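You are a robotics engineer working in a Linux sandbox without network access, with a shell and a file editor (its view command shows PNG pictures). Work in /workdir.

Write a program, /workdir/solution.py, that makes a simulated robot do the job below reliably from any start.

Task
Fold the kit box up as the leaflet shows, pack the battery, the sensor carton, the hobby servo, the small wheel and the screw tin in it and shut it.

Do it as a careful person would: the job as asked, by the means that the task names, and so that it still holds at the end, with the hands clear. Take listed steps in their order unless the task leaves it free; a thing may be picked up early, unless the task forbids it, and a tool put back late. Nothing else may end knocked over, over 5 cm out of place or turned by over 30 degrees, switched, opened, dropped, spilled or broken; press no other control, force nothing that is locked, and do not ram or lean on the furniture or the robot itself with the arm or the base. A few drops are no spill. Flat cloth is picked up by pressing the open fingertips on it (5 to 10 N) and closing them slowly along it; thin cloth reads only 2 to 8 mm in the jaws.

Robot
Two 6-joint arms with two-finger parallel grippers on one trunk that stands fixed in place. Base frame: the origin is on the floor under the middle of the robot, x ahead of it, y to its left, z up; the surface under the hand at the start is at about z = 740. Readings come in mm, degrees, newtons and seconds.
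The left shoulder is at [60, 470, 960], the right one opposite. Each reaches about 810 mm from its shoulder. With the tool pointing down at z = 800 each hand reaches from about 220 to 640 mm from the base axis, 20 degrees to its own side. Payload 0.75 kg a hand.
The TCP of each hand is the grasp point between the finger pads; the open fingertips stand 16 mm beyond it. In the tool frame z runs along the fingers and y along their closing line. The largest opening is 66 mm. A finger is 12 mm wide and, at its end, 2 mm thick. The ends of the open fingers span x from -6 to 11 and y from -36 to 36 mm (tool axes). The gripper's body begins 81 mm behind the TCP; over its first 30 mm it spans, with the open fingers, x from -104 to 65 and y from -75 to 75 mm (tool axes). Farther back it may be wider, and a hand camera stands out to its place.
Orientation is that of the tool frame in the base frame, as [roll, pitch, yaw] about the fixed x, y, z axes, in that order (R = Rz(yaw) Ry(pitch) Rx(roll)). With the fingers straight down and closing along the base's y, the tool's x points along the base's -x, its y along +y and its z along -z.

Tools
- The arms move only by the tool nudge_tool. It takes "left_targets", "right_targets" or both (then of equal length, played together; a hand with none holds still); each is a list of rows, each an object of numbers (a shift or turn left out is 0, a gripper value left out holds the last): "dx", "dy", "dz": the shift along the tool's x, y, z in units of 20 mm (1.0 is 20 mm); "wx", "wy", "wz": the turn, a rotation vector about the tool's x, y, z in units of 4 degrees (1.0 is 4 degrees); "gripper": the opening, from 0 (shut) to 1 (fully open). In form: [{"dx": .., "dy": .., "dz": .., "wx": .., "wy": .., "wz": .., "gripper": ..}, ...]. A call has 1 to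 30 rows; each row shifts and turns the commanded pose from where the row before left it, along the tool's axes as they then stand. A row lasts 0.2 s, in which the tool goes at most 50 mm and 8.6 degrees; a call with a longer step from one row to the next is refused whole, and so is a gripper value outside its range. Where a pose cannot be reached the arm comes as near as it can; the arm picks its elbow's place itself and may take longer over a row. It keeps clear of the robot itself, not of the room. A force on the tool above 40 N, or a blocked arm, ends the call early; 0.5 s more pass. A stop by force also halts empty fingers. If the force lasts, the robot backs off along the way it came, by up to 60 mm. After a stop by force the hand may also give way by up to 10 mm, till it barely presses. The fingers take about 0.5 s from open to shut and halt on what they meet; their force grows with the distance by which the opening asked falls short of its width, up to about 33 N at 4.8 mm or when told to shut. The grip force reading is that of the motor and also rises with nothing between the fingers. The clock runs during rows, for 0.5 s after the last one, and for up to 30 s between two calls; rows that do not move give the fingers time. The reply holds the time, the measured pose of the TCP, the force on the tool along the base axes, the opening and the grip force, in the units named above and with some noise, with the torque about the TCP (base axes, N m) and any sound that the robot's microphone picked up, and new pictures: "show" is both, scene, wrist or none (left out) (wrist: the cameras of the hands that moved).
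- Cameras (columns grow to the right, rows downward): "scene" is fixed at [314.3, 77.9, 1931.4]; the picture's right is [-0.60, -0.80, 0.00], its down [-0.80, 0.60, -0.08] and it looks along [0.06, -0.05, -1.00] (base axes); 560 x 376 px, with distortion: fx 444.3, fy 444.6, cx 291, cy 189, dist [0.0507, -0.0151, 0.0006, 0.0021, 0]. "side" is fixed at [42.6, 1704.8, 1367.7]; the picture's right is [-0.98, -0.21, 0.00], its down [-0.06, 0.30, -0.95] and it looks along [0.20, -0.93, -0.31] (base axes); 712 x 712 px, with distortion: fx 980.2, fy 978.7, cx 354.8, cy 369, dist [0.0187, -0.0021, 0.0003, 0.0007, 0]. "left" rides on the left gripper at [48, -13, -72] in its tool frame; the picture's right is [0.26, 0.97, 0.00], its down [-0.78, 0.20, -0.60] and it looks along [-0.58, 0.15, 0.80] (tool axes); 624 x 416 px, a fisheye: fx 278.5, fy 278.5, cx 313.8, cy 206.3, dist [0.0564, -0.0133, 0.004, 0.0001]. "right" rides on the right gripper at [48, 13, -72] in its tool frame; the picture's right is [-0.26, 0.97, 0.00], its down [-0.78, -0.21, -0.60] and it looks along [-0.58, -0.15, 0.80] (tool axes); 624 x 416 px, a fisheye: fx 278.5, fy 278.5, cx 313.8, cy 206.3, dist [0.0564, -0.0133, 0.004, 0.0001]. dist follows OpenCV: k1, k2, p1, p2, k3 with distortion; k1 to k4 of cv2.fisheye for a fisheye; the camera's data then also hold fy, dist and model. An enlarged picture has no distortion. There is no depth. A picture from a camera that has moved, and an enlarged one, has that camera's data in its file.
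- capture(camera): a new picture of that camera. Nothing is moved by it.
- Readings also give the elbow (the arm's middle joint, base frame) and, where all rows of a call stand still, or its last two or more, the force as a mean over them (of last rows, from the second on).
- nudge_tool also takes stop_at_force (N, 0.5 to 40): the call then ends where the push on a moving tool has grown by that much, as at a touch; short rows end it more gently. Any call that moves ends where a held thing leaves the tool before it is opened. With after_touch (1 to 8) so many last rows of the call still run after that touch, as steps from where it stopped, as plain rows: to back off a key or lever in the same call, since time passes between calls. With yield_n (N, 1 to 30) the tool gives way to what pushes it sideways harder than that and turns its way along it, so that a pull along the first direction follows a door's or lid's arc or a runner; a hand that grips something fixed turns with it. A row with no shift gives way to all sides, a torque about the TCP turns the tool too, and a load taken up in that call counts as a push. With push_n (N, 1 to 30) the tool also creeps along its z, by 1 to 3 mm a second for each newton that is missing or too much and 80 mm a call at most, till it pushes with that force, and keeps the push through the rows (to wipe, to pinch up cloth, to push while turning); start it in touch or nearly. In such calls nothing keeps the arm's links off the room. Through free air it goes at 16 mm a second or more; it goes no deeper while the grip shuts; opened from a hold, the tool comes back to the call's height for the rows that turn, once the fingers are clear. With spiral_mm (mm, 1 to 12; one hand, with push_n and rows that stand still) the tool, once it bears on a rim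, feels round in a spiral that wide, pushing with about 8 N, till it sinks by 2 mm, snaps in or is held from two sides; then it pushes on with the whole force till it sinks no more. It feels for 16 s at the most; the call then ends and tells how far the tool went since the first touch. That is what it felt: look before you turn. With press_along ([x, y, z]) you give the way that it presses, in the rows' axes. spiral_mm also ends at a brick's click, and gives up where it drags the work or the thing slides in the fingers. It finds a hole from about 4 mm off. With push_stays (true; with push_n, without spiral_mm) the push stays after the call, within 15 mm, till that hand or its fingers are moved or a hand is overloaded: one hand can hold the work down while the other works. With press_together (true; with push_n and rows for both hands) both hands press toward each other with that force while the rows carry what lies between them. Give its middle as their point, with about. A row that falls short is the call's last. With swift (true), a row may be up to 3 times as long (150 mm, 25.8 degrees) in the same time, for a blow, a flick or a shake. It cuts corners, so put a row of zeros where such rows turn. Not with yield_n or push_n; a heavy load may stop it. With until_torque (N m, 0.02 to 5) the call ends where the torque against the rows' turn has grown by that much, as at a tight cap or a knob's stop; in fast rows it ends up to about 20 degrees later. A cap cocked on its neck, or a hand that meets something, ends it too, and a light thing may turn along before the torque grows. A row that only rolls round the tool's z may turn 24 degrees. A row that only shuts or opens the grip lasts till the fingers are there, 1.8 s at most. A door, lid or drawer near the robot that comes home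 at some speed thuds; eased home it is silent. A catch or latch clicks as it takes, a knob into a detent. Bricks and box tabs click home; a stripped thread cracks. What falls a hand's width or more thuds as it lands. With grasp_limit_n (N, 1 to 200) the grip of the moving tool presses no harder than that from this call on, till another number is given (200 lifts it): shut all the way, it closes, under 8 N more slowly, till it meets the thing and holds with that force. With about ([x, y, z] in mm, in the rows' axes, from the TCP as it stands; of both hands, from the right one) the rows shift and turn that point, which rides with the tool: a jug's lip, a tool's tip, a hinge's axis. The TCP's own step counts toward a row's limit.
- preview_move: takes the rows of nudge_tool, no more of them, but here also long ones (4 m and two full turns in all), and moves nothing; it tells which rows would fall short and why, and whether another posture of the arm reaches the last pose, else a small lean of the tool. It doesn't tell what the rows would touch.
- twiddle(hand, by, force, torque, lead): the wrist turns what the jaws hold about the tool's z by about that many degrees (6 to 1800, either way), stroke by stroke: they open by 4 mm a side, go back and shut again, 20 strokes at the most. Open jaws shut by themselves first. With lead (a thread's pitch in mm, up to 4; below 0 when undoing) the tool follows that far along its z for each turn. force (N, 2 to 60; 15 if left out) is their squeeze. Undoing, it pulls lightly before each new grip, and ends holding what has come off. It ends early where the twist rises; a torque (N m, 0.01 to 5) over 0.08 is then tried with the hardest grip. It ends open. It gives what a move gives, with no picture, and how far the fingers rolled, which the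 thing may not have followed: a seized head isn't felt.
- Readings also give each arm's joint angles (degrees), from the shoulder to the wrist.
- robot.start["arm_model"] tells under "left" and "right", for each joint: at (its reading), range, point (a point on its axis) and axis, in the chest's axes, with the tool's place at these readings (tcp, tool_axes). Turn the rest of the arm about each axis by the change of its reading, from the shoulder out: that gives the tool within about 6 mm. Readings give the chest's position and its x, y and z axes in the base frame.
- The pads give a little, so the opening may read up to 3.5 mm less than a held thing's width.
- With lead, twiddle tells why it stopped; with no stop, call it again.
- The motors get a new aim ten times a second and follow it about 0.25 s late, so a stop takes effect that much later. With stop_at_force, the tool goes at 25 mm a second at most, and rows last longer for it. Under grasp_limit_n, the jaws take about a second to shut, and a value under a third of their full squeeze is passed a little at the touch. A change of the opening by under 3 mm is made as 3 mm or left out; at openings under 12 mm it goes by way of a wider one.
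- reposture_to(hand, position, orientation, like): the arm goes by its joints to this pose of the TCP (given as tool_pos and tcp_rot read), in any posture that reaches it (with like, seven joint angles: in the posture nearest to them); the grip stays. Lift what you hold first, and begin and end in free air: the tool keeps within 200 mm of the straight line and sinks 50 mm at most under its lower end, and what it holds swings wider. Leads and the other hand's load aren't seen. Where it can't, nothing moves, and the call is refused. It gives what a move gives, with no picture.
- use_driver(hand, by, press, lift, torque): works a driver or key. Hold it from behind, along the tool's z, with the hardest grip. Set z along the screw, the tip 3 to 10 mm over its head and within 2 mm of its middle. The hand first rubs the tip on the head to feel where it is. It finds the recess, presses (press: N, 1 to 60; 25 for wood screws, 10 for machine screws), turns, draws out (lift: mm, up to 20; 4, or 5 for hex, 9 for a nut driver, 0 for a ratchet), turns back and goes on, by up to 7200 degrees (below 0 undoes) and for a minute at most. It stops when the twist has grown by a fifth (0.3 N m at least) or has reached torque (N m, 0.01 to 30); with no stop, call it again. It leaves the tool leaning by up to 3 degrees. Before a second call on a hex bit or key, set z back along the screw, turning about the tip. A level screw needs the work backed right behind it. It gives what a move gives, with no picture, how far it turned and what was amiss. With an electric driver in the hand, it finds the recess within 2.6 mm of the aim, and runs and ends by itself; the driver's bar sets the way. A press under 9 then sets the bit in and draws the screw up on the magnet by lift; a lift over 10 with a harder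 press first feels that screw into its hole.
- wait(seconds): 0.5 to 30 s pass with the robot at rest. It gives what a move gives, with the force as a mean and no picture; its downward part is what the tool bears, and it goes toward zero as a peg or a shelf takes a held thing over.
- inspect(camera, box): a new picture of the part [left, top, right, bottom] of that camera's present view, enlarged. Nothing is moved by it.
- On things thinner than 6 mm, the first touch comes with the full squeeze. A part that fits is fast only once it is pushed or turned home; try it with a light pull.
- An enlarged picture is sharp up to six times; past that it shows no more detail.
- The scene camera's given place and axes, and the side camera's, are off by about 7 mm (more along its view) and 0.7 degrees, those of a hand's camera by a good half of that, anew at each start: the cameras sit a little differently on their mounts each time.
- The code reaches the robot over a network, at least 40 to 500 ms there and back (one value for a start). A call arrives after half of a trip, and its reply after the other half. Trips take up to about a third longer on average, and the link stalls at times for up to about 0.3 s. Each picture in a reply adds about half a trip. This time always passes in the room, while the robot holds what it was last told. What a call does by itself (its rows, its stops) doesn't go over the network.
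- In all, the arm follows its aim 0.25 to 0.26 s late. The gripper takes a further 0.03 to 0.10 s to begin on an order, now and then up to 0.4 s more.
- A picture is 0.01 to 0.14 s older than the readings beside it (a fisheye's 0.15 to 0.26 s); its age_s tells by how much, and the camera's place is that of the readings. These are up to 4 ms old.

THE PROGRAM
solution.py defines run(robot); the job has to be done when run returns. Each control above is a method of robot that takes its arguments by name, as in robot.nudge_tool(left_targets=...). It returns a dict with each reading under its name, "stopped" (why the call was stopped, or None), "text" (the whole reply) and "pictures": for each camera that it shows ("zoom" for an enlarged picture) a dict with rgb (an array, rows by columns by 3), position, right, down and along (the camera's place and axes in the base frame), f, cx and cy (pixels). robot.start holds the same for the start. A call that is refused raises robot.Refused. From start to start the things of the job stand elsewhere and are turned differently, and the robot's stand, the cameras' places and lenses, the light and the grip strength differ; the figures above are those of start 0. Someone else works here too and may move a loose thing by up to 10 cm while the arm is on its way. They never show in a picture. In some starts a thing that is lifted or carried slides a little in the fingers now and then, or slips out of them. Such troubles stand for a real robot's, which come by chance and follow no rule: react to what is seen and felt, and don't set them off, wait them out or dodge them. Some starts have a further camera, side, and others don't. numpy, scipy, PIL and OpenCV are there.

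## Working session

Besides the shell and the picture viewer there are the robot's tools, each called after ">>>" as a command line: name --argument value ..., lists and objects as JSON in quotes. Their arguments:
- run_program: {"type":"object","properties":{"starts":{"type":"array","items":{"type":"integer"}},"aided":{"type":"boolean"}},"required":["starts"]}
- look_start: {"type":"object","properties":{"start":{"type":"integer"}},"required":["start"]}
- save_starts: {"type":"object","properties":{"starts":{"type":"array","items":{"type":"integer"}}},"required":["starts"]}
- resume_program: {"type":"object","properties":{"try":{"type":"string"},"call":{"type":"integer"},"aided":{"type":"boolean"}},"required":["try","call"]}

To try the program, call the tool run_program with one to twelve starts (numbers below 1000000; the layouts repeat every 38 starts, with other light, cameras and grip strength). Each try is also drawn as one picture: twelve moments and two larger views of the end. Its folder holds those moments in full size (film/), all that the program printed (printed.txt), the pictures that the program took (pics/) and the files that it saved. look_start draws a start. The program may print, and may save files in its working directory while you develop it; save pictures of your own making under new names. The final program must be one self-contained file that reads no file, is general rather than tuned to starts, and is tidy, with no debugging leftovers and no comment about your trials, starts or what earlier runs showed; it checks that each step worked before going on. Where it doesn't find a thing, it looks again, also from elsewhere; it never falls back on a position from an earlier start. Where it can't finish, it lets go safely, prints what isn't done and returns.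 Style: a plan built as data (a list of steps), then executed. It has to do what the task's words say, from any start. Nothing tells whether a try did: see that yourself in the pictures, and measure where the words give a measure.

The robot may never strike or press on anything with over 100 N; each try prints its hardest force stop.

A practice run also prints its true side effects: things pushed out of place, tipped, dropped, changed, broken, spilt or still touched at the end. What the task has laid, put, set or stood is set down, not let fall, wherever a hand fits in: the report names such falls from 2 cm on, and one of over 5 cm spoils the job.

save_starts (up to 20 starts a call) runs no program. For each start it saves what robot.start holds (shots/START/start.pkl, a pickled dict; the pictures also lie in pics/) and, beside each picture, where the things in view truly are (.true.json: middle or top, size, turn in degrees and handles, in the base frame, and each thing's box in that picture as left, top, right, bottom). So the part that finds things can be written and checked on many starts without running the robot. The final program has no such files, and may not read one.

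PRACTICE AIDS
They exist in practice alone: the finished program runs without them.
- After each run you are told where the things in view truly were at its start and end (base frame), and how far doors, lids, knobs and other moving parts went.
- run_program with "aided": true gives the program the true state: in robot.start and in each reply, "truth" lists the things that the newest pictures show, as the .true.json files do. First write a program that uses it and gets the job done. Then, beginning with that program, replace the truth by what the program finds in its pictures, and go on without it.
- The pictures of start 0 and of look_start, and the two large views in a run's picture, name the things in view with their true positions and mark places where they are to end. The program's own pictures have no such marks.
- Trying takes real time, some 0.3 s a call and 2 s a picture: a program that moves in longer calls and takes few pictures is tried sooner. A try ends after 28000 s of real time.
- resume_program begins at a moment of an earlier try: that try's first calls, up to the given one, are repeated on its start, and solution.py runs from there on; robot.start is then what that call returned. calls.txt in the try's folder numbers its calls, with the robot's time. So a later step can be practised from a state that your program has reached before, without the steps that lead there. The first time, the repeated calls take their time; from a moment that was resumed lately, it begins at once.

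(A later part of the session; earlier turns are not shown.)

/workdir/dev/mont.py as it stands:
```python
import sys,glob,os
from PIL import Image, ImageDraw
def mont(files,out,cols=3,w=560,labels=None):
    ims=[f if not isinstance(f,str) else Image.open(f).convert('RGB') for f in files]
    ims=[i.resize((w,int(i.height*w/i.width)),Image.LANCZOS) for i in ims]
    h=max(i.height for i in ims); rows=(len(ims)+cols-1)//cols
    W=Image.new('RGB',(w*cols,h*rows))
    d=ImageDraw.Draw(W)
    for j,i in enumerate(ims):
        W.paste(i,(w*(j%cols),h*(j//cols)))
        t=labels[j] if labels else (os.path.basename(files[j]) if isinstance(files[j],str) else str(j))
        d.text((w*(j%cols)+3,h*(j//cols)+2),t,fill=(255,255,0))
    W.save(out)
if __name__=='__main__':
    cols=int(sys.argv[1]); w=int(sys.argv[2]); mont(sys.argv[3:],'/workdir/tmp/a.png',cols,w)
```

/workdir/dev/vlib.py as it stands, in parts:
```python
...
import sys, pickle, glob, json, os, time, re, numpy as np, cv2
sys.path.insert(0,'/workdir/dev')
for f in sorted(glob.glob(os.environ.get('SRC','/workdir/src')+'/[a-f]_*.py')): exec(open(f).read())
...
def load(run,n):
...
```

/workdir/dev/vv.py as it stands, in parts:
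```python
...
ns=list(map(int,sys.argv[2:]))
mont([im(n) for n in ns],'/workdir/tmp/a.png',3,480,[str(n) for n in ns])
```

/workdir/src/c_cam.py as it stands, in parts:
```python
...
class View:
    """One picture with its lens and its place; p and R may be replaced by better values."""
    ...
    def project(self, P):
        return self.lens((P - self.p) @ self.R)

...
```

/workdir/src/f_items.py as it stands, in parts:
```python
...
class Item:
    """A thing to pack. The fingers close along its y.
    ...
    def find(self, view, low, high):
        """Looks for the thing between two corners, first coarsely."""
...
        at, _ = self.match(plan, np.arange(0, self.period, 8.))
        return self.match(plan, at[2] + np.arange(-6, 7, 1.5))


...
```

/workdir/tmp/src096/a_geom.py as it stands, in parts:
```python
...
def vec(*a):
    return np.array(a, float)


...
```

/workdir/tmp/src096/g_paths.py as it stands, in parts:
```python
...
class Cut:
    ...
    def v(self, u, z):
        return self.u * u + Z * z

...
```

```bash
cd /workdir; grep "DROP\|LOST\|RAKE\|CRASH\|False\|TOPPLE\|TROUBLE\|GAVE\|DONE" runs/102_start116/out.txt | cut -c1-170 
```

```text
200 DROP screw tin -41 346 seen [-44.8 391.9  10. ] tilt 0
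208 DROP screw tin 53 338 seen [ 54.5 376.6  10. ] tilt 0
216 DROP screw tin 17 362 seen [ 18.2 394.   10. ] tilt 0
224 DROP screw tin -53 337 seen [-52.4 370.8  10. ] tilt 0
233 DROP screw tin -38 359 seen [-36.9 403.   10. ] tilt 0
241 DROP screw tin 11 341 seen [ 11.5 374.9  10. ] tilt 0
245 TROUBLE the right arm cannot reach [ 412. -399.  833.] ['drop', 'move', 'move', 'move', 'stations']
258   RAKE screw tin [ 388.9 -356.9    0. ] [ 434. -411.    0.]
265 DROP screw tin -11 360 seen [-30.7 390.1  10. ] tilt 0
273 DROP screw tin -13 358 seen [-12.5 377.4  10. ] tilt 0
277 TROUBLE the right arm cannot reach [ 321. -398.  833.] ['drop', 'move', 'move', 'move', 'stations']
287   RAKE screw tin [ 415.5 -358.6    0. ] [ 432. -416.    0.]
294 DROP screw tin 79 360 seen [ 78.3 387.   10. ] tilt 0
301 TROUBLE stopped in row 10 (right hand): the held thing left the tool; the commanded pose is now the measured one ['pack', 'carry', 'move', 'move', 'move', 'play']
328 DROP small wheel -18 342 seen [-16.4 447.3  10. ] tilt 180
336 DROP small wheel -26 354 seen [-24.5 387.2  10. ] tilt 180
344 DROP small wheel 67 364 seen [ 72.2 406.7  10. ] tilt 180
352 DROP small wheel -31 369 seen [-29.6 398.1  10. ] tilt 180
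360 DROP small wheel -5 361 seen [ -4.7 402.5  10. ] tilt 180
364 TROUBLE the small wheel is not properly in the fingers ['drop', 'grasp']
370  sight small wheel False [ 406.6 -385.2    0. ] 0.00  [331.0, -415.0, 750.0]
371  sight small wheel False [ 406.6 -385.2    0. ] 0.01  [331.0, -415.0, 750.0]
383 DROP small wheel -67 339 seen [-72.5 389.5  27. ] tilt 90
384  sight small wheel False [ 469.4 -302.1    0. ] 0.02  [474.0, -370.0, 767.0]
385  sight small wheel False [ 469.4 -302.1    0. ] 0.04  [474.0, -370.0, 767.0]
390  sight small wheel False [ 472. -375.    0.] 0.03  [474.0, -370.0, 767.0]
391  sight small wheel False [ 472. -375.    0.] 0.18  [474.0, -370.0, 767.0]
394   TOPPLE small wheel False [(array([ 473. , -382. ,    4.5]), np.float32(0.8236926))]
395  sight small wheel False [ 472. -375.    0.] 0.03  [474.0, -370.0, 767.0]
396  sight small wheel False [ 472. -375.    0.] 0.10  [474.0, -370.0, 767.0]
400 TROUBLE the small wheel is not in sight ['drop', 'spot']
405  sight small wheel False [ 472. -375.    0.] 0.03  [474.0, -370.0, 767.0]
406  sight small wheel False [ 472. -375.    0.] 0.10  [474.0, -370.0, 767.0]
411  sight small wheel False [ 472. -375.    0.] 0.03  [474.0, -370.0, 767.0]
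412  sight small wheel False [ 472. -375.    0.] 0.12  [474.0, -370.0, 767.0]
415   TOPPLE small wheel False [(array([ 473., -382.,    5.]), np.float32(0.8245125))]
416  sight small wheel False [ 472. -375.    0.] 0.03  [474.0, -370.0, 767.0]
417  sight small wheel False [ 472. -375.    0.] 0.17  [474.0, -370.0, 767.0]
421 TROUBLE the small wheel is not in sight ['drop', 'spot']
426  sight small wheel False [ 472. -375.    0.] 0.03  [474.0, -370.0, 767.0]
427  sight small wheel False [ 472. -375.    0.] 0.09  [474.0, -370.0, 767.0]
432  sight small wheel False [ 472. -375.    0.] 0.03  [474.0, -370.0, 767.0]
433  sight small wheel False [ 472. -375.    0.] 0.11  [474.0, -370.0, 767.0]
436   TOPPLE small wheel False [(array([ 473., -382.,    5.]), np.float32(0.824333))]
437  sight small wheel False [ 472. -375.    0.] 0.03  [474.0, -370.0, 767.0]
438  sight small wheel False [ 472. -375.    0.] 0.14  [474.0, -370.0, 767.0]
442 TROUBLE the small wheel is not in sight ['drop', 'spot']
447  sight small wheel False [ 472. -375.    0.] 0.03  [474.0, -370.0, 767.0]
448  sight small wheel False [ 472. -375.    0.] 0.15  [474.0, -370.0, 767.0]
453  sight small wheel False [ 472. -375.    0.] 0.03  [474.0, -370.0, 767.0]
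454  sight small wheel False [ 472. -375.    0.] 0.12  [474.0, -370.0, 767.0]
457   TOPPLE small wheel False [(array([ 473. , -382. ,    4.5]), np.float32(0.8279294))]
458  sight small wheel False [ 472. -375.    0.] 0.03  [474.0, -370.0, 767.0]
459  sight small wheel False [ 472. -375.    0.] 0.17  [474.0, -370.0, 767.0]
463 TROUBLE the small wheel is not in sight ['drop', 'spot']
468  sight small wheel False [ 472. -375.    0.] 0.03  [474.0, -370.0, 767.0]
469  sight small wheel False [ 472. -375.    0.] 0.09  [474.0, -370.0, 767.0]
474  sight small wheel False [ 472. -375.    0.] 0.03  [474.0, -370.0, 767.0]
475  sight small wheel False [ 472. -375.    0.] 0.15  [474.0, -370.0, 767.0]
478   TOPPLE small wheel False [(array([ 473. , -382. ,    4.5]), np.float32(0.82485926))]
479  sight small wheel False [ 472. -375.    0.] 0.03  [474.0, -370.0, 767.0]
480  sight small wheel False [ 472. -375.    0.] 0.07  [474.0, -370.0, 767.0]
484 TROUBLE the small wheel is not in sight ['drop', 'spot']
489  sight small wheel False [ 472. -375.    0.] 0.03  [474.0, -370.0, 767.0]
490  sight small wheel False [ 472. -375.    0.] 0.11  [474.0, -370.0, 767.0]
495  sight small wheel False [ 472. -375.    0.] 0.03  [474.0, -370.0, 767.0]
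496  sight small wheel False [ 472. -375.    0.] 0.11  [474.0, -370.0, 767.0]
499   TOPPLE small wheel False [(array([ 472. , -382. ,   -1.5]), np.float32(0.82728875))]
500  sight small wheel False [ 472. -375.    0.] 0.03  [474.0, -370.0, 767.0]
501  sight small wheel False [ 472. -375.    0.] 0.09  [474.0, -370.0, 767.0]
505 TROUBLE the small wheel is not in sight ['drop', 'spot']
510  sight small wheel False [ 472. -375.    0.] 0.03  [474.0, -370.0, 767.0]
511  sight small wheel False [ 472. -375.    0.] 0.15  [474.0, -370.0, 767.0]
516  sight small wheel False [ 472. -375.    0.] 0.03  [474.0, -370.0, 767.0]
517  sight small wheel False [ 472. -375.    0.] 0.14  [474.0, -370.0, 767.0]
520   TOPPLE small wheel False [(array([ 473. , -382. ,    4.5]), np.float32(0.82339776))]
521  sight small wheel False [ 472. -375.    0.] 0.03  [474.0, -370.0, 767.0]
522  sight small wheel False [ 472. -375.    0.] 0.14  [474.0, -370.0, 767.0]
526 TROUBLE the small wheel is not in sight ['drop', 'spot']
527 GAVE UP drop
```

```bash
cd /workdir; python3 - <<'E'
import sys; sys.path.insert(0,'/workdir/dev')
from vlib import *
import importlib
fs=sorted(glob.glob('runs/102_start116/pics/*_scene.png')); f=fs[-1]
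j=json.load(open(f[:-4]+'.json')); j['rgb']=cv2.imread(f)[...,::-1].copy(); v=View(j)
u=v.project(vec(474,-370,767)).astype(int); crop=cv2.resize(j['rgb'][max(0,u[1]-35):u[1]+35,max(0,u[0]-52):u[0]+52],None,fx=5,fy=5,interpolation=cv2.INTER_CUBIC)
def im(n): 
    d=pickle.load(open(f'/workdir/runs/102_start116/v{n:03d}.pkl','rb')); return Image.fromarray((255*(cv2.imdecode(d[1][0][1],1)/255)**.7).astype('u1'))
mont([Image.fromarray(crop),im(390),im(391)],'/workdir/tmp/a.png',3,480,['scene','390','391'])
for ring in ((17,25),(22,28),(26,32)):
  for f,col,mid,L,true in ((f,'black','grey yellow',54,(474,-370)),('runs/100_start116/pics/312_scene.png','grey','grey',48,(384,-391)),('runs/091_start222/pics/409_scene.png','grey','grey',48,(468,-331))):
    j=json.load(open(f[:-4]+'.json')); j['rgb']=cv2.imread(f)[...,::-1].copy(); v=View(j)
    it=Item('e',(L+10,60),20,None,[(col,[(0,L/2-5,7)]),('table '+mid,[(0,L/2+6,ring[0])]),('table',[(0,L/2+13,ring[1])])],level=30)
    print(ring,col,it.find(v,vec(*true)-300,vec(*true)+300))
E
```

```text
(17, 25) black (array([ 490. , -389. ,    1.5]), np.float32(0.8903909))
(17, 25) grey (array([ 402. , -399. ,   59.5]), np.float32(0.9917092))
(17, 25) grey (array([ 465., -316.,   80.]), np.float32(0.929826))
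(22, 28) black (array([ 698., -323.,   61.]), np.float32(0.8512872))
(22, 28) grey (array([ 403., -399.,   59.]), np.float32(0.99141073))
(22, 28) grey (array([ 467., -317.,   80.]), np.float32(0.93345934))
(26, 32) black (array([ 697. , -325. ,   65.5]), np.float32(0.86020994))
(26, 32) grey (array([ 404., -400.,   59.]), np.float32(0.9898089))
(26, 32) grey (array([ 466. , -317. ,   60.5]), np.float32(0.9267602))
```

View /workdir/tmp/a.png

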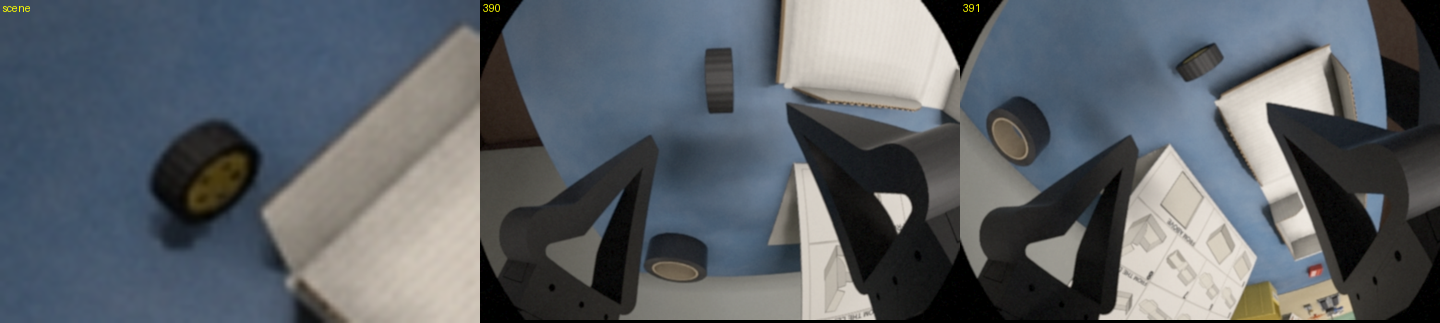

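```bash
cd /workdir; ls; ls src dev tmp | head -150; wc -l src/*
```

```text
__pycache__
dev
pics
runs
shots
solution.py
src
start0
tmp
dev:
build.sh
ckl.py
e1.py
e10.py
e11.py
e12.py
e13.py
e14.py
e15.py
e16.py
e17.py
e18.py
e19.py
e2.py
e20.py
e21.py
e22.py
e23.py
e24.py
e25.py
e26.py
e27.py
e28.py
e29.py
e3.py
e30.py
e31.py
e32.py
e33.py
e34.py
e35.py
e36.py
e37.py
e38.py
e39.py
e4.py
e40.py
e41.py
e5.py
e6.py
e7.py
e8.py
e9.py
ed.py
fake.py
fakeall.sh
fakelib.py
fakemove.py
fold1.py
fold2.py
fold3.py
fold4.py
fold5.py
harness.py
job0.py
lib0.py
mont.py
o.sh
off.py
regress.py
replay.py
sens.py
show.sh
sum.py
util.py
vis0.py
vlib.py
vv.py
x1.py
x10.py
x11.py
x12.py
x2.py
x20.py
x22.py
x23.py
x24.py
x25.py
x26.py
x3.py
x4.py
x9.py

src:
a_geom.py
b_arm.py
c_cam.py
d_box.py
e_track.py
f_items.py
g_paths.py
h_job.py

tmp:
a.png
again.py
an1.py
an16.py
an16b.py
an_c.py
b.png
body.py
cal.py
cal0.pkl
cal8.pkl
dark.py
e1.py
e_track_old.py
ear.py
ears.txt
f0.txt
f1.txt
final086.py
final091.py
fing.py
fric.py
g0.txt
g1.txt
gap.py
gap2.py
gaps.py
hand.py
inbox.py
inbox2.py
inbox3.py
inbox4.py
kin.py
lay.py
lay0.png
lay1.png
lg.py
lk0.py
log.jsonl
m0.png
m0.txt
m1.png
m1.txt
map.py
old
oth.txt
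out.txt
p1.py
p2.py
p3.py
plans.py
push1.py
r1.pkl
r1.py
r2.pkl
    63 src/a_geom.py
   291 src/b_arm.py
   197 src/c_cam.py
   217 src/d_box.py
   212 src/e_track.py
   148 src/f_items.py
   312 src/g_paths.py
   869 src/h_job.py
  2309 total
```

```bash
cd /workdir; cat src/f_items.py
```

```text
# ---------------------------------------------------------------- the things to pack

TOP = ((-150, -700), (900, 750))               # corners of the region in which things are looked for
THICK = 20.0                                   # how high the things stand
GRIP_HEIGHT = 4.5                              # of the fingertips over the table as they take a thing
# log(red / green) and log(blue / green), less those of the table
HUES = {'table': (0, 0), 'grey': (.23, -.27), 'green': (-.5, -.68), 'red': (1.05, -.5), 'yellow': (.36, -1.05),
        'blue': (-.08, .33)}


class Plan:
    """A picture laid flat on a level, as maps of how much each cell has of each colour."""

    def __init__(self, view, low, high, cell, height):
        self.low, self.cell = vec(*low), cell
        xs, ys = (np.arange(a, b, cell) for a, b in zip(low, high))
        self.grid = np.stack(np.broadcast_arrays(xs[:, None], ys[None], TABLE + height), -1)
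        uv = view.project(self.grid)
        seen = view.inside(uv) & (unit(self.grid - view.p) @ view.R[:, 2] > .3)
        log = np.log(view.sample(view.rgb, uv) + 6)
        hue = log[..., ::2] - log[..., 1:2] - view.table_hue
        near = np.exp(-np.linalg.norm(hue[..., None, :] - np.array(list(HUES.values())), axis=-1) / .06)
        self.maps = dict(zip(HUES, np.moveaxis(near / near.sum(-1, keepdims=True) * seen[..., None], -1, 0)))
        table, size = self.maps['table'], (int(160 / cell),) * 2
        level = (cv2.blur(log[..., 1] * table, size) + .01 * view.table_level) / (cv2.blur(table, size) + .01)
        bright = np.clip((log[..., 1] - level + .5) / .4, 0, 1)
        self.maps['white'], self.maps['black'] = self.maps['grey'] * bright, self.maps['grey'] * (1 - bright)
        wide, close = (cv2.blur(log[..., 1], (1 + 2 * int(r / cell),) * 2) for r in (12, 2))
        ink = np.clip((wide - close) / .2, 0, 1)
        self.maps['ink'], self.maps['paper'] = self.maps['grey'] * ink, self.maps['grey'] * (1 - ink)
        self.maps['table'] = table * np.clip((log[..., 1] - level + 1.5) / .4, 0, 1)

    def of(self, colours):
        return sum(self.maps[c] for c in colours.split()).astype(np.float32)


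class Item:
    """A thing to pack. The fingers close along its y.

    marks: what shows from above, as colours with discs (radius) or oblongs (x of the middle, half sizes)."""

    def __init__(self, name, size, width, slot, marks, period=180, grasp=0., sure=.5, level=16):
        self.name, self.width, self.marks, self.slot = name, width, marks, slot
        self.period, self.grasp, self.sure, self.level = period, grasp, sure, level
        self.corners = (lattice((-.5, .5), (-.5, .5), (0,)) * (*size, 0) if period
                        else np.array([rot(Z * a) @ X * size[0] / 2 for a in range(0, 360, 30)]))
        self.radius = np.linalg.norm(self.corners, axis=1).max()
        self.opening = min(OPENING, width + 22)
        self.at, self.score = None, 0.
        self.laid = True                       # whether it was last set down rather than lost from the fingers
        self.on_card = self                    # how it looks when it lies on the box

    def on_edge(self):
        """How it looks when it stands on its edge."""
        colour, half = self.marks[1][0].replace('white', 'grey'), self.corners[:, 0].max()
        marks = [(colour, [(0, half - 5, 7)]), ('table ' + colour, [(0, half + 6, 17)]), ('table', [(0, half + 13, 25)])]
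        return Item(self.name, (2 * half + 10, 50), THICK, None, marks, sure=.88, level=30)

    def grip_point(self):
        return vec(*self.at[:2], TABLE + GRIP_HEIGHT) + rot(Z * self.at[2]) @ X * self.grasp

    def top_point(self):
        return vec(*self.grip_point()[:2], TABLE + THICK)

    def top(self):
        return self.corners @ rot(Z * self.at[2]).T + (*self.at[:2], TABLE + THICK)

    def stencils(self, yaw, cell):
        """For each mark, the weight of each cell around the thing's middle."""
        s = np.arange(-int((self.radius + 8) / cell), int((self.radius + 8) / cell) + 1) * cell
        x, y = np.moveaxis(np.stack(np.meshgrid(s, s, indexing='ij'), -1) @ rot(Z * yaw)[:2, :2], -1, 0)
        taken = np.zeros(x.shape)
        for colours, shapes in self.marks:
            depth = np.max([r[0] - np.hypot(x, y) if len(r) == 1 else np.minimum(r[1] - abs(x - r[0]), r[2] - abs(y))
                            for r in shapes], 0)
            part = np.clip(depth / cell + .5, 0, 1) * (1 - taken)
            taken += part
            yield colours, (part / part.sum()).astype(np.float32)

    def match(self, plan, yaws):
        """The best place and turn of the thing in a plan, and how well it fits there (0 to 1)."""
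        best = (-1,)
        for yaw in yaws if self.period else [0.]:
            fits = [cv2.filter2D(plan.of(colours), -1, stencil, borderType=cv2.BORDER_CONSTANT)
                    for colours, stencil in self.stencils(yaw, plan.cell)]
            score = np.prod(np.maximum(fits, 1e-4), 0) ** (1 / len(fits))
            i = np.unravel_index(score.argmax(), score.shape)
            best = max(best, (score[i], *plan.grid[i][:2], yaw))
        return vec(*best[1:]), best[0]

    def find(self, view, low, high):
        """Looks for the thing between two corners, first coarsely."""
        at, _ = self.match(Plan(view, low, high, 3., self.level), np.arange(0, self.period, 20.))
        plan = Plan(view, at[:2] - 60, at[:2] + 60, 1., self.level)
        at, _ = self.match(plan, np.arange(0, self.period, 8.))
        return self.match(plan, at[2] + np.arange(-6, 7, 1.5))


def make_items():
    """Slots: away from the robot, toward its left, and whether the fingers close across the box."""
    ground = 'table white'
    battery = Item('battery', (70, 37), 36, (-30, 0, False),
                   [('green white', [(0, 28, 12)]), ('green', [(0, 33.5, 17.5)]), (ground, [(0, 39, 23)])])
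    carton = Item('sensor carton', (60, 44), 44, (36, 46, True),
                  [('red white', [(0, 26, 16)]), ('red', [(0, 30.5, 22.5)]), (ground, [(0, 36, 28)])])
    servo = Item('hobby servo', (44, 50), 40, (-37, 52, True),
                 [('blue white', [(-8, 11, 16)]), ('blue', [(-4, 18.5, 20.5), (6, 2, 27)]), (ground, [(-4, 24, 27)])],
                 period=360, grasp=-10)
    wheel = Item('small wheel', (54, 54), 54, (33, -44, True),
                 [('yellow', [(18.5,)]), ('black', [(27,)]), (ground, [(33,)])], period=0)
    tin = Item('screw tin', (48, 48), 47, (-36, -52, True),
               [('grey', [(15,)]), ('white', [(23.5,)]), ('table', [(30,)])], period=0, sure=.8)
    tin.on_card = Item('lettering', (48, 48), 47, None,
                       [('ink', [(0, 12, 3.5)]), ('paper', [(18, 3, 4), (-18, 3, 4)]), ('paper', [(20,)])], sure=.92)
    return [battery, carton, servo, wheel, tin]


def find_stand(view):
    """How plainly the leaflet's stand shows, a white board that leans back at 60 degrees, and its corners."""
    def board(up, across, yaw):
        return np.c_[up * cosd(60), across, up * sind(60)] @ rot(Z * yaw).T

    def contrast(places, yaw, inset):
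        rim = [np.r_[lattice((d,), np.linspace(-200, 200, 14)), lattice(np.linspace(20, 200, 7), (d - 210, 210 - d))]
               for d in (inset, -inset)]
        inner, outer = (view.project(places[:, None] + board(*points.T, yaw)) for points in rim)
        step = np.log((view.sample(view.red, inner) + 9) / (view.sample(view.red, outer) + 9))
        return (np.clip(step, -.1, .4) / .4 * view.clear(inner) * view.clear(outer)).mean(1)

    foot, yaw = vec(660, 50, TABLE), 0
    for cell, nx, ny, turns in ((14, 14, 25, np.arange(-28, 29, 4)), (3, 6, 6, np.arange(-5, 5.1, 1))):
        places = foot + cell * lattice(range(-nx, nx + 1), range(-ny, ny + 1), (0,))
        scores = np.array([contrast(places, yaw + turn, cell + 1) for turn in turns])
        i, j = np.unravel_index(scores.argmax(), scores.shape)
        foot, yaw = places[j], yaw + turns[i]
    corners = np.r_[board(*lattice((0, 306), (-210, 210)).T, yaw), lattice((195,), (-210, 210), (3,)) @ rot(Z * yaw).T]
    return scores.max(), foot + corners


def find_bin(yellow):
    """The upper corners of the parts bin, from the cells of TOP that show its yellow; none if it does not show."""
    _, labels, stats, _ = cv2.connectedComponentsWithStats(np.uint8(yellow))
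    if len(stats) < 2 or stats[1:, 4].max() < 25:
        return None
    cells = np.argwhere(labels == 1 + stats[1:, 4].argmax()) * 10. + TOP[0]
    return np.vstack([np.c_[cells, np.zeros(len(cells))] + d for d in lattice((-5, 100), (-5, 5), (TABLE + 128,))])
```

```bash
cd /workdir; sed -n 1,440p src/h_job.py
```

```text
# ---------------------------------------------------------------- the job

NEAR, MIDDLE, FAR = 1, 0, -1
FRONT, BACK = -1, 1
CROSSING = HIGH + 38                           # clears the walls even with a thing that has slid in the fingers
WORK_ROOM = mirrored([(60, -228), (162, -140), (162, 200), (138, 315), (75, 382)])


def distance_to(points, hull):
    """How far points lie outside the convex hull of other points, seen from above."""
    hull = cv2.convexHull(np.float32(hull)[:, :2].copy())
    return -np.array([cv2.pointPolygonTest(hull, (float(p[0]), float(p[1])), True) for p in points])


def footprint(box):
    return box.point(np.vstack(box.outlines()))


def between(box, at, n):
    """The box at n + 1 even steps from where it is to another place."""
    way = np.r_[at[:2] - box.at[:2], wrap(at[2] - box.at[2])]
    return [box.moved(box.at + t * way) for t in np.linspace(0, 1, n + 1)]


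class Job:
    """The steps. Each begins by looking at how things stand, so that it can be done again after a mishap."""

    def __init__(self, robot):
        self.hands = Hands(robot)
        self.items = {item.name: item for item in make_items()}
        self.box = Box(0, 0, 0)
        self.holds = {}                        # where a hand is pinning the box down
        self.scene = None                      # the scene camera's corrected place and axes
        self.blind = False                     # whether the scene camera's view is blocked
        self.seen = {'table': False, 'yellow': False}      # which cells of TOP have shown these colours
        self.stand = None                      # the corners of the leaflet's stand
        self.furniture = []
        self.near = 1                          # the sign of the box's x on the robot's side
        self.front, self.rear = self.hands.arms
        self.edge = -np.inf                    # the x of the table's edge
        self.window = {}                       # the range of x in which each side of the box can be worked on

    # -- moving and looking

    def move(self, arm, ways, height=None, **options):
        """Plays ways with one hand, braced by the other if that holds the box; with a height, travels there first."""
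        ways = ways if isinstance(ways, list) else [ways]
        self.holds.pop(arm, None)
        if height is not None:
            if not arm.fits(arm.route(ways[0], height) + ways[1:]):
                ways = [arm.eased(way) for way in ways]
            ways = arm.route(ways[0], height) + ways[1:]
        options.setdefault('brace', next(iter(self.holds), None) if any(w.push[:2].any() for w in ways) else None)
        self.hands.move({arm: ways}, **options)

    def view(self, arm, way=None, height=110):
        """A picture from a hand's camera, taken at a way."""
        if way is None:
            reply = self.hands.call('capture', camera=arm.name)
        else:
            self.move(arm, arm.eased(Way(way.p, way.R, OPENING, dwell=1)), height, show='wrist')
            reply = self.hands.reply
        return View(reply['pictures'][arm.name]).ride_on(arm, self.edge, self.stand)

    def vantage(self, y, z=130, tilt=20, aside=None):
        """A way from which a hand at one end of the box looks along it; or across it, from so far toward the robot."""
        end = (0, np.sign(y))
        return Way(self.box.point(self.near * (aside or 0), y, z),
                   lean(self.box, end, tilt, end if aside is None else (self.near, 0)))

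    def look(self, arm, *ways, creases=(), folds=None, height=110):
        """Finds the box and the angles of some creases anew; folds: the ways in which these may stand."""
        views = [self.view(arm, way, height) for way in ways or [None]]
        box, share, score = locate(self.box, views, creases, folds)
        if share < .6 or score < 18:
            views.append(self.view(arm, Way(arm.goal[0] + vec(-35, 0, 50), arm.goal[1]), height))
            box, share, score = locate(self.box, views, creases, folds)
        if share < .5:
            raise Failed('the box is not where it was')
        if score < 10:
            raise Failed('a panel cannot be made out')
        self.box.at, self.box.fold = box.at, box.fold

    def from_above(self, x, y, z, turn):
        """Pictures from both hands, held high at mirrored places."""
        ways = {arm: Way(vec(x, arm.side * y, z), aim(-Z, rot(Z * arm.side * turn) @ -X), OPENING, dwell=1)
                for arm in self.hands.arms}
        self.hands.move({arm: arm.route(way, 150) for arm, way in ways.items()}, show='wrist')
        return [View(self.hands.reply['pictures'][arm.name]).ride_on(arm) for arm in self.hands.arms]

    def overview(self):
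        """Takes both hands aside for a picture from the scene camera; if its view is blocked, the hands take two."""
        self.holds.clear()
        for arm in self.hands.arms:
            self.hands.swing(arm, vec(150, arm.side * 230, 1030), aim(-Z, -Y * arm.side), arm.home)
        if self.blind:
            return self.from_above(270, 130, 1125, 0)
        view = View(self.hands.call('capture', camera='scene')['pictures']['scene'])
        view.p, view.R = self.scene or (view.p, view.R)
        return [view]

    def hold(self, arm, at, R, force=22):
        """Pins the box down at a point with the shut fingertips."""
        if self.holds.get(arm) == at:
            return
        p, beside = self.box.point(at), arm in self.holds and abs(self.holds[arm][1] - at[1]) < 30
        R = arm.eased(Way(p, arm.eased(Way(p + Z * 60, R)).R)).R
        self.move(arm, [touching(p + Z * (18 if beside else 60), R), touching(p + Z * 6, R, step=25),
                        touching(p, R, force, step=1.5)], 20 if beside else 100, grasp_limit_n=200)
        if abs(arm.tip()[2] - arm.goal[0][2]) > 7:
            raise Failed('the %s hand did not land on the box' % arm.name)
        self.holds[arm] = at

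    def hold_floor(self, arm, y, x=0, force=22):
        end = FRONT if arm is self.front else BACK
        self.hold(arm, (x, y, CARD), lean(self.box, (0, end), 26 if y > END else 20, (0, -end)), force)

    def grip_wall(self):
        """The front hand takes the double wall between its fingers."""
        cut = self.front_cut()
        ways = [cut.way(-3.3, 75, 0, 0, grip=40), cut.way(-3.3, 36, 0, 0, step=10), clamp_way(cut, 0, 36)]
        self.move(self.front, ways, 100, grasp_limit_n=20)
        if not 3 < self.front.width < 14:
            raise Failed('the front wall is not between the fingers')

    def release_wall(self):
        p, R = self.front.pose()
        self.move(self.front, [Way(p, R, 45, dwell=2), Way(p + Z * 70, R)], step=15)

    def let_go(self):
        """Opens what is gripped and lifts both hands clear."""
        self.holds.clear()
        for arm in (self.rear, self.front):
            for _ in range(2):
                p, R = arm.pose()
                grip = min(OPENING, arm.width + 14) if arm.width > 1.5 else 0
                try:
                    if p[2] < TABLE + 140:
                        self.move(arm, [Way(p + Z, R, grip, step=.5, dwell=2), Way(p + Z * 30, R, step=8),
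                                        arm.eased(Way(vec(*p[:2], TABLE + 150), R))])
                    break
                except Failed:
                    continue

    def find_again(self):
        """Looks for the box all over the table; a hand's camera chooses between that place and the last one."""
        if self.scene is None:
            return
        moved = self.box.moved(self.box.at)
        find_box(self.overview(), moved, moved.at[2] + np.arange(-40, 41, 2.), 150)
        if np.linalg.norm(moved.at - self.box.at) > 14:
            views = [self.view(self.front, self.vantage(-150, 220))]
            self.box.at = max((locate(box, views) for box in (self.box, moved)), key=lambda found: found[1])[0].at

    # -- finding things

    def survey(self):
        """Finds the blank, calibrates both arms against it, and finds the things."""
        self.scene = self.stand = None
        for arm in self.hands.arms:
            arm.forget()
        for self.blind, least in ((False, .55), (True, .4)):
            views = self.overview()
            if find_box(views, self.box, np.arange(0, 360, 2.)) > least:
                break
        else:
            raise Failed('the blank is not in sight')
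        self.calibrate()
        for view in views:
            if view.arm:
                view.place()
            fit_view(view, self.box, (8, 5, 3, 2), (8, .8))
        self.scene = views[0].p, views[0].R
        self.near = 1 if cosd(self.box.at[2]) < 0 else -1
        self.front, self.rear = self.hands.arms[::self.near]
        self.search(list(self.items.values()), views)
        self.lay_out()

    def lay_out(self):
        """Notes the furniture, and where a hand fits between the box and the robot's body or the stand."""
        table = self.seen['table']
        self.furniture = [solid(c) for c in (self.stand, find_bin(self.seen['yellow'] & ~table)) if c is not None]
        for arm in self.hands.arms:
            arm.furniture = [BODY] + self.furniture
        self.edge = TOP[0][0] + 10 * (np.flatnonzero(table[:55].sum(1) < 16).max(initial=0) + 1)
        stand = np.inf if self.stand is None else self.stand[:, 0].min()
        for which, body, apart in ((NEAR, 388, 135), (MIDDLE, 355, 135), (FAR, 345, 166)):
            least = max(body, self.edge + 56)
            self.window[which] = least, max(least + 22, min(410, stand - apart))

    def calibrate(self):
        hands, box, sights = self.hands, self.box, []
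        middle = vec(385, np.clip(box.point(0, 83, 0)[1], -40, 40), TABLE)
        for arm in hands.arms:
            hands.swing(arm, vec(330, arm.side * 250, 960), aim(-Z, -X), arm.home)
        for x, y, z, turn, ahead, aside in ((-10, 130, 190, -20, 0, 0), (30, 150, 110, -80, -10, 0),
                                            (-40, 190, 70, -80, 0, -15), (-60, 170, 90, -20, 15, -10),
                                            (20, 170, 70, 40, -15, 5), (-20, 150, 90, 80, 0, 5)):
            hands.move({arm: Way(middle + vec(x, arm.side * y, z),
                                 aim(vec(sind(ahead), arm.side * sind(aside), -1), rot(Z * arm.side * turn) @ -X),
                                 OPENING, dwell=1) for arm in hands.arms}, show='wrist')
            first = not sights
            for arm in hands.arms:
                view = View(hands.reply['pictures'][arm.name]).ride_on(arm)
                shifts, tried = [(0, 0)], []
                if first:
                    arm.mount, shown = fit_mount([view]), box.moved(box.at)
                    view.place()
                    find_box([view], shown, box.at[2] + np.arange(-8, 9, 2.), 90)
                    shifts += [(25, 0), (-25, 0), (0, 25), (0, -25), (box.origin - shown.origin)[:2]]
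                for shift in shifts:
                    view.place()
                    view.p = view.p + (*shift, 0)
                    tried.append(fit_view(view, box, (30, 20, 12, 6, 3, 2), (15, 4)))
                sights.append(max(tried, key=lambda sight: sight.count))
            if first:
                calibrate(box, sights)
        for arm in hands.arms:
            arm.mount = fit_mount([sight.view for sight in sights if sight.view.arm is arm])
        seen = [sight for sight in sights if sight.count >= 35]
        if len(seen) < len(sights) - 2 or calibrate(box, seen) > 1.8:
            raise Failed('the pictures of the blank do not agree')

    def search(self, items, overview):
        """Looks for things all over the table: in the overview, then with the hands' cameras from several places."""
        def scour(views):
            for view in views:
                for item in items:
                    at, score = item.find(view, *TOP)
                    if score > max(item.score, item.sure):
                        item.at, item.score = at, score
                plan = Plan(view, *TOP, 10., 0)
                self.seen = {colour: cells | (plan.maps[colour] > .6) for colour, cells in self.seen.items()}
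            if self.stand is None:
                score, corners = max(map(find_stand, views), key=lambda found: found[0])
                self.stand = corners if score > .3 else None

        for item in items:
            item.score = 0.
        scour(overview)
        for x, y, turn in ((300, 380, 0), (330, 300, 60), (400, 420, -50), (400, 200, 0)):
            scour(self.from_above(x, y, 990, turn))
            if all(item.score for item in items):
                return

    def nearest(self, p):
        return self.hands.left if p[1] > 0 else self.hands.right

    def facing(self, arm, item, height, turn):
        """A way from which a hand looks at a thing: over it, or as much nearer the shoulder as is needed."""
        inward = arm.inward(item.at)
        R = aim(-Z, rot(Z * turn) @ inward)
        for back in range(0, 400, 20):
            p = vec(*item.at[:2], TABLE + height) + inward * back
            if arm.span(p) < 545 and room(self.furniture, p, R, OPENING) > 2 * BERTH:
                break
        return Way(p, R)

    def in_box(self, item):
        return bool(np.all(np.abs(self.box.local(item.grip_point())[:2]) < SIDE - 12))

    def sighted(self, item, view):
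        """Looks in a picture for a thing, around where it was; if that was near the box, also on its floor and lid."""
        card = [p for p in self.box.point(lattice((0,), (0, 130, 260), (0,))) if np.hypot(*(p - item.at)[:2]) < 170]
        for look, middle, reach in [(item, item.at, 160)] + [(item.on_card, p, 85) for p in card]:
            at, score = look.find(view, middle[:2] - reach, middle[:2] + reach)
            if score > max(.6, look.sure):
                item.at = at
                return True
        return False

    def spot(self, item):
        """Looks closely at where a thing was, and all over the table if it is not there."""
        for remedy in (partial(self.search, [item]), partial(self.topple, item), partial(self.search, [item])):
            if item.at is not None:
                arm = self.nearest(item.at)
                for height, turn in ((110, 0), (190, 60)):
                    if self.sighted(item, self.view(arm, self.facing(arm, item, height, turn))):
                        return
            remedy(self.overview())
        raise Failed('the %s is not in sight' % item.name)

    # -- handling things

    def others(self, item):
        return [other for other in self.items.values() if other is not item and other.at is not None]

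    def around(self, item):
        """The other things and the box's standing panels, as solids."""
        panels = [self.box.point(outline) for outline in self.box.outlines() if outline[:, 2].max() > 12]
        return ([solid(other.top()) for other in self.others(item)]
                + [solid(np.vstack([panel + d for d in np.r_[np.eye(3), -np.eye(3)] * CARD])) for panel in panels])

    def free_places(self, item, arm, keep_out, margin):
        """Bare places in the open for a thing, within easy reach and outside some outlines; the nearest first."""
        bare = cv2.erode(np.uint8(self.seen['table']), np.ones((2 * int((item.radius + 10) / 10) + 1,) * 2, np.uint8))
        places = np.argwhere(bare) * 10. + TOP[0]
        places = np.c_[places, np.full(len(places), TABLE)]
        places = places[(np.abs(arm.span(places) - 380) < 170) & (places[:, 1] * arm.side > 0)]
        ring = np.array([rot(Z * a) @ vec(120, 0, 112) for a in range(0, 360, 8)])
        places = places[gap(arm.furniture, places[:, None] + ring).min(1) > BERTH + 8]
        for outline, apart in [(other.top(), 26) for other in self.others(item)] + [(o, margin) for o in keep_out]:
            places = places[distance_to(places, outline) > item.radius + apart]
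        if not len(places):
            raise Failed('there is no room for the ' + item.name)
        return places[np.linalg.norm(places[:, :2] - item.at[:2], axis=1).argsort()]

    def stays(self, item, arm, way):
        """Looks at a thing from close above it; returns whether it lies about as it was last seen."""
        was = item.at
        if not self.sighted(item, self.view(arm, way, 65)):
            raise Failed('the %s is no longer where it was' % item.name)
        return np.linalg.norm((item.at - was)[:2]) < 14 and abs(wrap(item.at[2] - was[2], 180)) < 15

    def topple(self, item, overview):
        """Pushes a thing that has slipped and landed on its edge over, to the side with more room."""
        if item.laid:
            return
        look, around, options = item.on_edge(), self.around(item), []
        at, score = max((look.find(view, item.at[:2] - 300, item.at[:2] + 300) for view in overview),
                        key=lambda found: found[1])
        arm, p = self.nearest(at), vec(*at[:2], TABLE + THICK + 12)
        for across in (rot(Z * at[2]) @ Y, rot(Z * at[2]) @ -Y):
            ways = [arm.eased(Way(p + across * d, aim(-Z, arm.inward(p)), 0, step=8)) for d in (-28, 12)]
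            space, landing = room(around, ways[0].p, ways[0].R, 0), p + across * 35 - Z * THICK
            options.append((space > 0, min(gap(around, landing), landing[0] - self.edge), ways))
        if score > look.sure:
            self.move(arm, max(options, key=lambda option: option[:2])[2], 110)

    def open_place(self, item, arm):
        """The place in the open to which a thing is best drawn."""
        p, outlines = item.top_point(), [other.top() for other in self.others(item)] + [footprint(self.box)]
        outlines += [] if self.stand is None else [self.stand]

        def freedom(to):
            gaps = [distance_to(np.linspace(p, to, 8), outline) for outline in outlines]
            return min(min(0, d[1:].min() - min(d[0], item.radius + 5)) * 8 for d in gaps) - np.linalg.norm(to - p)

        places = self.free_places(item, arm, [footprint(self.box)], 45)[:300] + Z * THICK
        return max(places[np.linalg.norm(places - p, axis=1) > 25], key=freedom)

    def plan_rake(self, item, arm, to):
        """How far from its middle, and with which tool axes, the hand gets at a thing's top to draw it to a place."""
        inward, around, options = arm.inward(item.at), self.around(item), []
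        for aside, tilt, swing, turn in lattice((0, item.width / 2 - 10), (-22, -12, 0, 12, 22, 31, 39),
                                                range(-30, 31, 15), range(-100, 101, 25)):
            toward, p = rot(Z * swing) @ inward, item.top_point() + aside * inward
            R = aim(-Z * cosd(tilt) - toward * sind(tilt), rot(Z * turn) @ toward)
            space = min(BERTH, room(arm.furniture, p, R, 0))
            if arm.easy(p, R) and space > 0 and room(around, p, R, 0) > 5:
                awkward = aside + abs(tilt) + abs(swing) / 4 + abs(turn) / 8
                options.append((space - awkward / 20, space, aside * inward, R))
        for slack in (3, BERTH):
            for _, space, aside, R in sorted(options, key=lambda option: -option[0])[:60]:
                first, *ways = sum(rake_ways(item.top_point() + aside, to + aside, R), [])
                if (all(arm.easy(way.p, way.R) and room(around, way.p, way.R, 0) > 5 for way in [first] + ways)
                        and arm.fits(arm.route(first, 100) + ways, max(-2, space - slack))):
                    return aside, R
        raise Failed('the %s is out of reach' % item.name)

    def rake(self, item, arm):
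        """Draws a thing that an upright hand cannot take into the open, with the fingertips on its top."""
        to = self.open_place(item, arm)
        aside, R = self.plan_rake(item, arm, to)
        if not self.stays(item, arm, rake_ways(item.top_point() + aside, to + aside, R)[0][0]):
            return
        aside, R = self.plan_rake(item, arm, to)
        p = item.top_point() + aside + 2 * Z
        self.move(arm, rake_ways(p, to + aside, R)[0], 65)
        for _ in range(4):
            if arm.force[2] < 13:
                p = p - 1.5 * Z
                self.move(arm, touching(p, R, 9, dwell=1))
        if abs(arm.tip()[2] - arm.goal[0][2]) > 7:
            raise Failed('the fingertips did not land on the ' + item.name)
        self.move(arm, rake_ways(p, vec(*to[:2], min(to[2], p[2])) + aside, R)[1])
        item.at[:2] = to[:2]
        self.spot(item)

    def grip_axes(self, item, arm):
        """Tool axes for taking a thing from above, with as much room as may be; None if there is none."""
        p, inward, around = item.grip_point(), arm.inward(item.at), self.around(item)
        first, step = (rot(Z * item.at[2]) @ X, 180) if item.period else (inward, 30)
        options = [aim(-Z, rot(Z * turn) @ first) for turn in range(0, 360, step)]
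        options = [(min(12, room(around, p, R, item.opening)), R) for R in options if R[:, 0] @ inward > -.88
                   and min(room(arm.furniture, p + Z * h, R, OPENING) for h in (0, 30, 60)) > BERTH]
        options = [(space + 4 * R[:, 0] @ inward, R) for space, R in options if space > 3]
        return max(options, key=lambda option: option[0])[1] if options and arm.span(p) < 590 else None

    def grasp(self, item):
        """Takes a thing that was just seen; returns the hand and the thing's middle on its underside in tool axes."""
        for _ in range(7):
            arm, yaw = self.nearest(item.at), item.at[2]
            R = self.grip_axes(item, arm)
            if R is None:
                self.rake(item, arm)
            elif self.stays(item, arm, Way(vec(*item.at[:2], TABLE + 65), R)):
                break
        else:
            raise Failed('the hand does not get at the ' + item.name)
        R = rot(Z * wrap(item.at[2] - yaw, 180)) @ R
        p = item.grip_point()
        self.move(arm, [Way(p + Z * 30, R, item.opening), Way(p, R, step=8)], step=20)
        if arm.tip()[2] - p[2] > 6:
            raise Failed('the hand met something at the ' + item.name)
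        self.move(arm, Way(p, R, 0, dwell=5), grasp_limit_n=25)
        item.laid = False
        if abs(arm.width + 1.5 - item.width) > 5:
            raise Failed('the %s is not properly in the fingers' % item.name)
        return arm, R.T @ (vec(*item.at[:2], TABLE) - p)

    def carry_ways(self, item, arm, p1, R1):
        """Ways that keep a gripped thing low, rise only to pass over the box, and go round the furniture."""
        p0, R0 = arm.pose()
        for corner in [p0] + [vec(min(p0[0], x), *p0[1:]) for x in self.box.at[0] + vec(70, 0)]:
            path = np.r_[np.linspace(p0, corner, 3)[:-1], np.linspace(corner, p1, 9)]
            turns = np.r_[0, 0, np.linspace(0, arm.heading(p1, R1) - arm.heading(corner, R0), 9)]
            off_box = distance_to(path, footprint(self.box)) - item.radius
            path[:, 2] = TABLE + np.interp(off_box, (25, 90), (CROSSING, 45))
            ways = [Way(p0 + Z * 12, R0, step=6)] + [arm.eased(Way(p, rot(Z * a) @ R0)) for p, a in zip(path, turns)]
            apart = gap(self.furniture, path)
            if apart.min() >= min(apart[0] - 2, item.radius + BERTH) and arm.fits(ways, BERTH):
                break
        return ways

    def set_down(self, arm, p, R):
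        """Lowers the hand in stages to a point, or until what it holds rests on something."""
        for ways in ([Way(p + Z * 34, R, step=12), Way(p + Z * 18, R, step=6)], [Way(p + Z * 8, R, step=5)],
                     [Way(p - Z, R, push=-3 * Z, step=3)]):
            self.move(arm, ways, laden=True)
            if arm.tip()[2] - ways[-1].p[2] > 5:
                return

    def carry(self, item, arm, offset, to, R, before_setting_down=None):
        """Carries a gripped thing to a place and sets it down there."""
        (p0, R0), p1 = arm.pose(), to - R @ offset
        ways = self.carry_ways(item, arm, p1, R)
        try:
```

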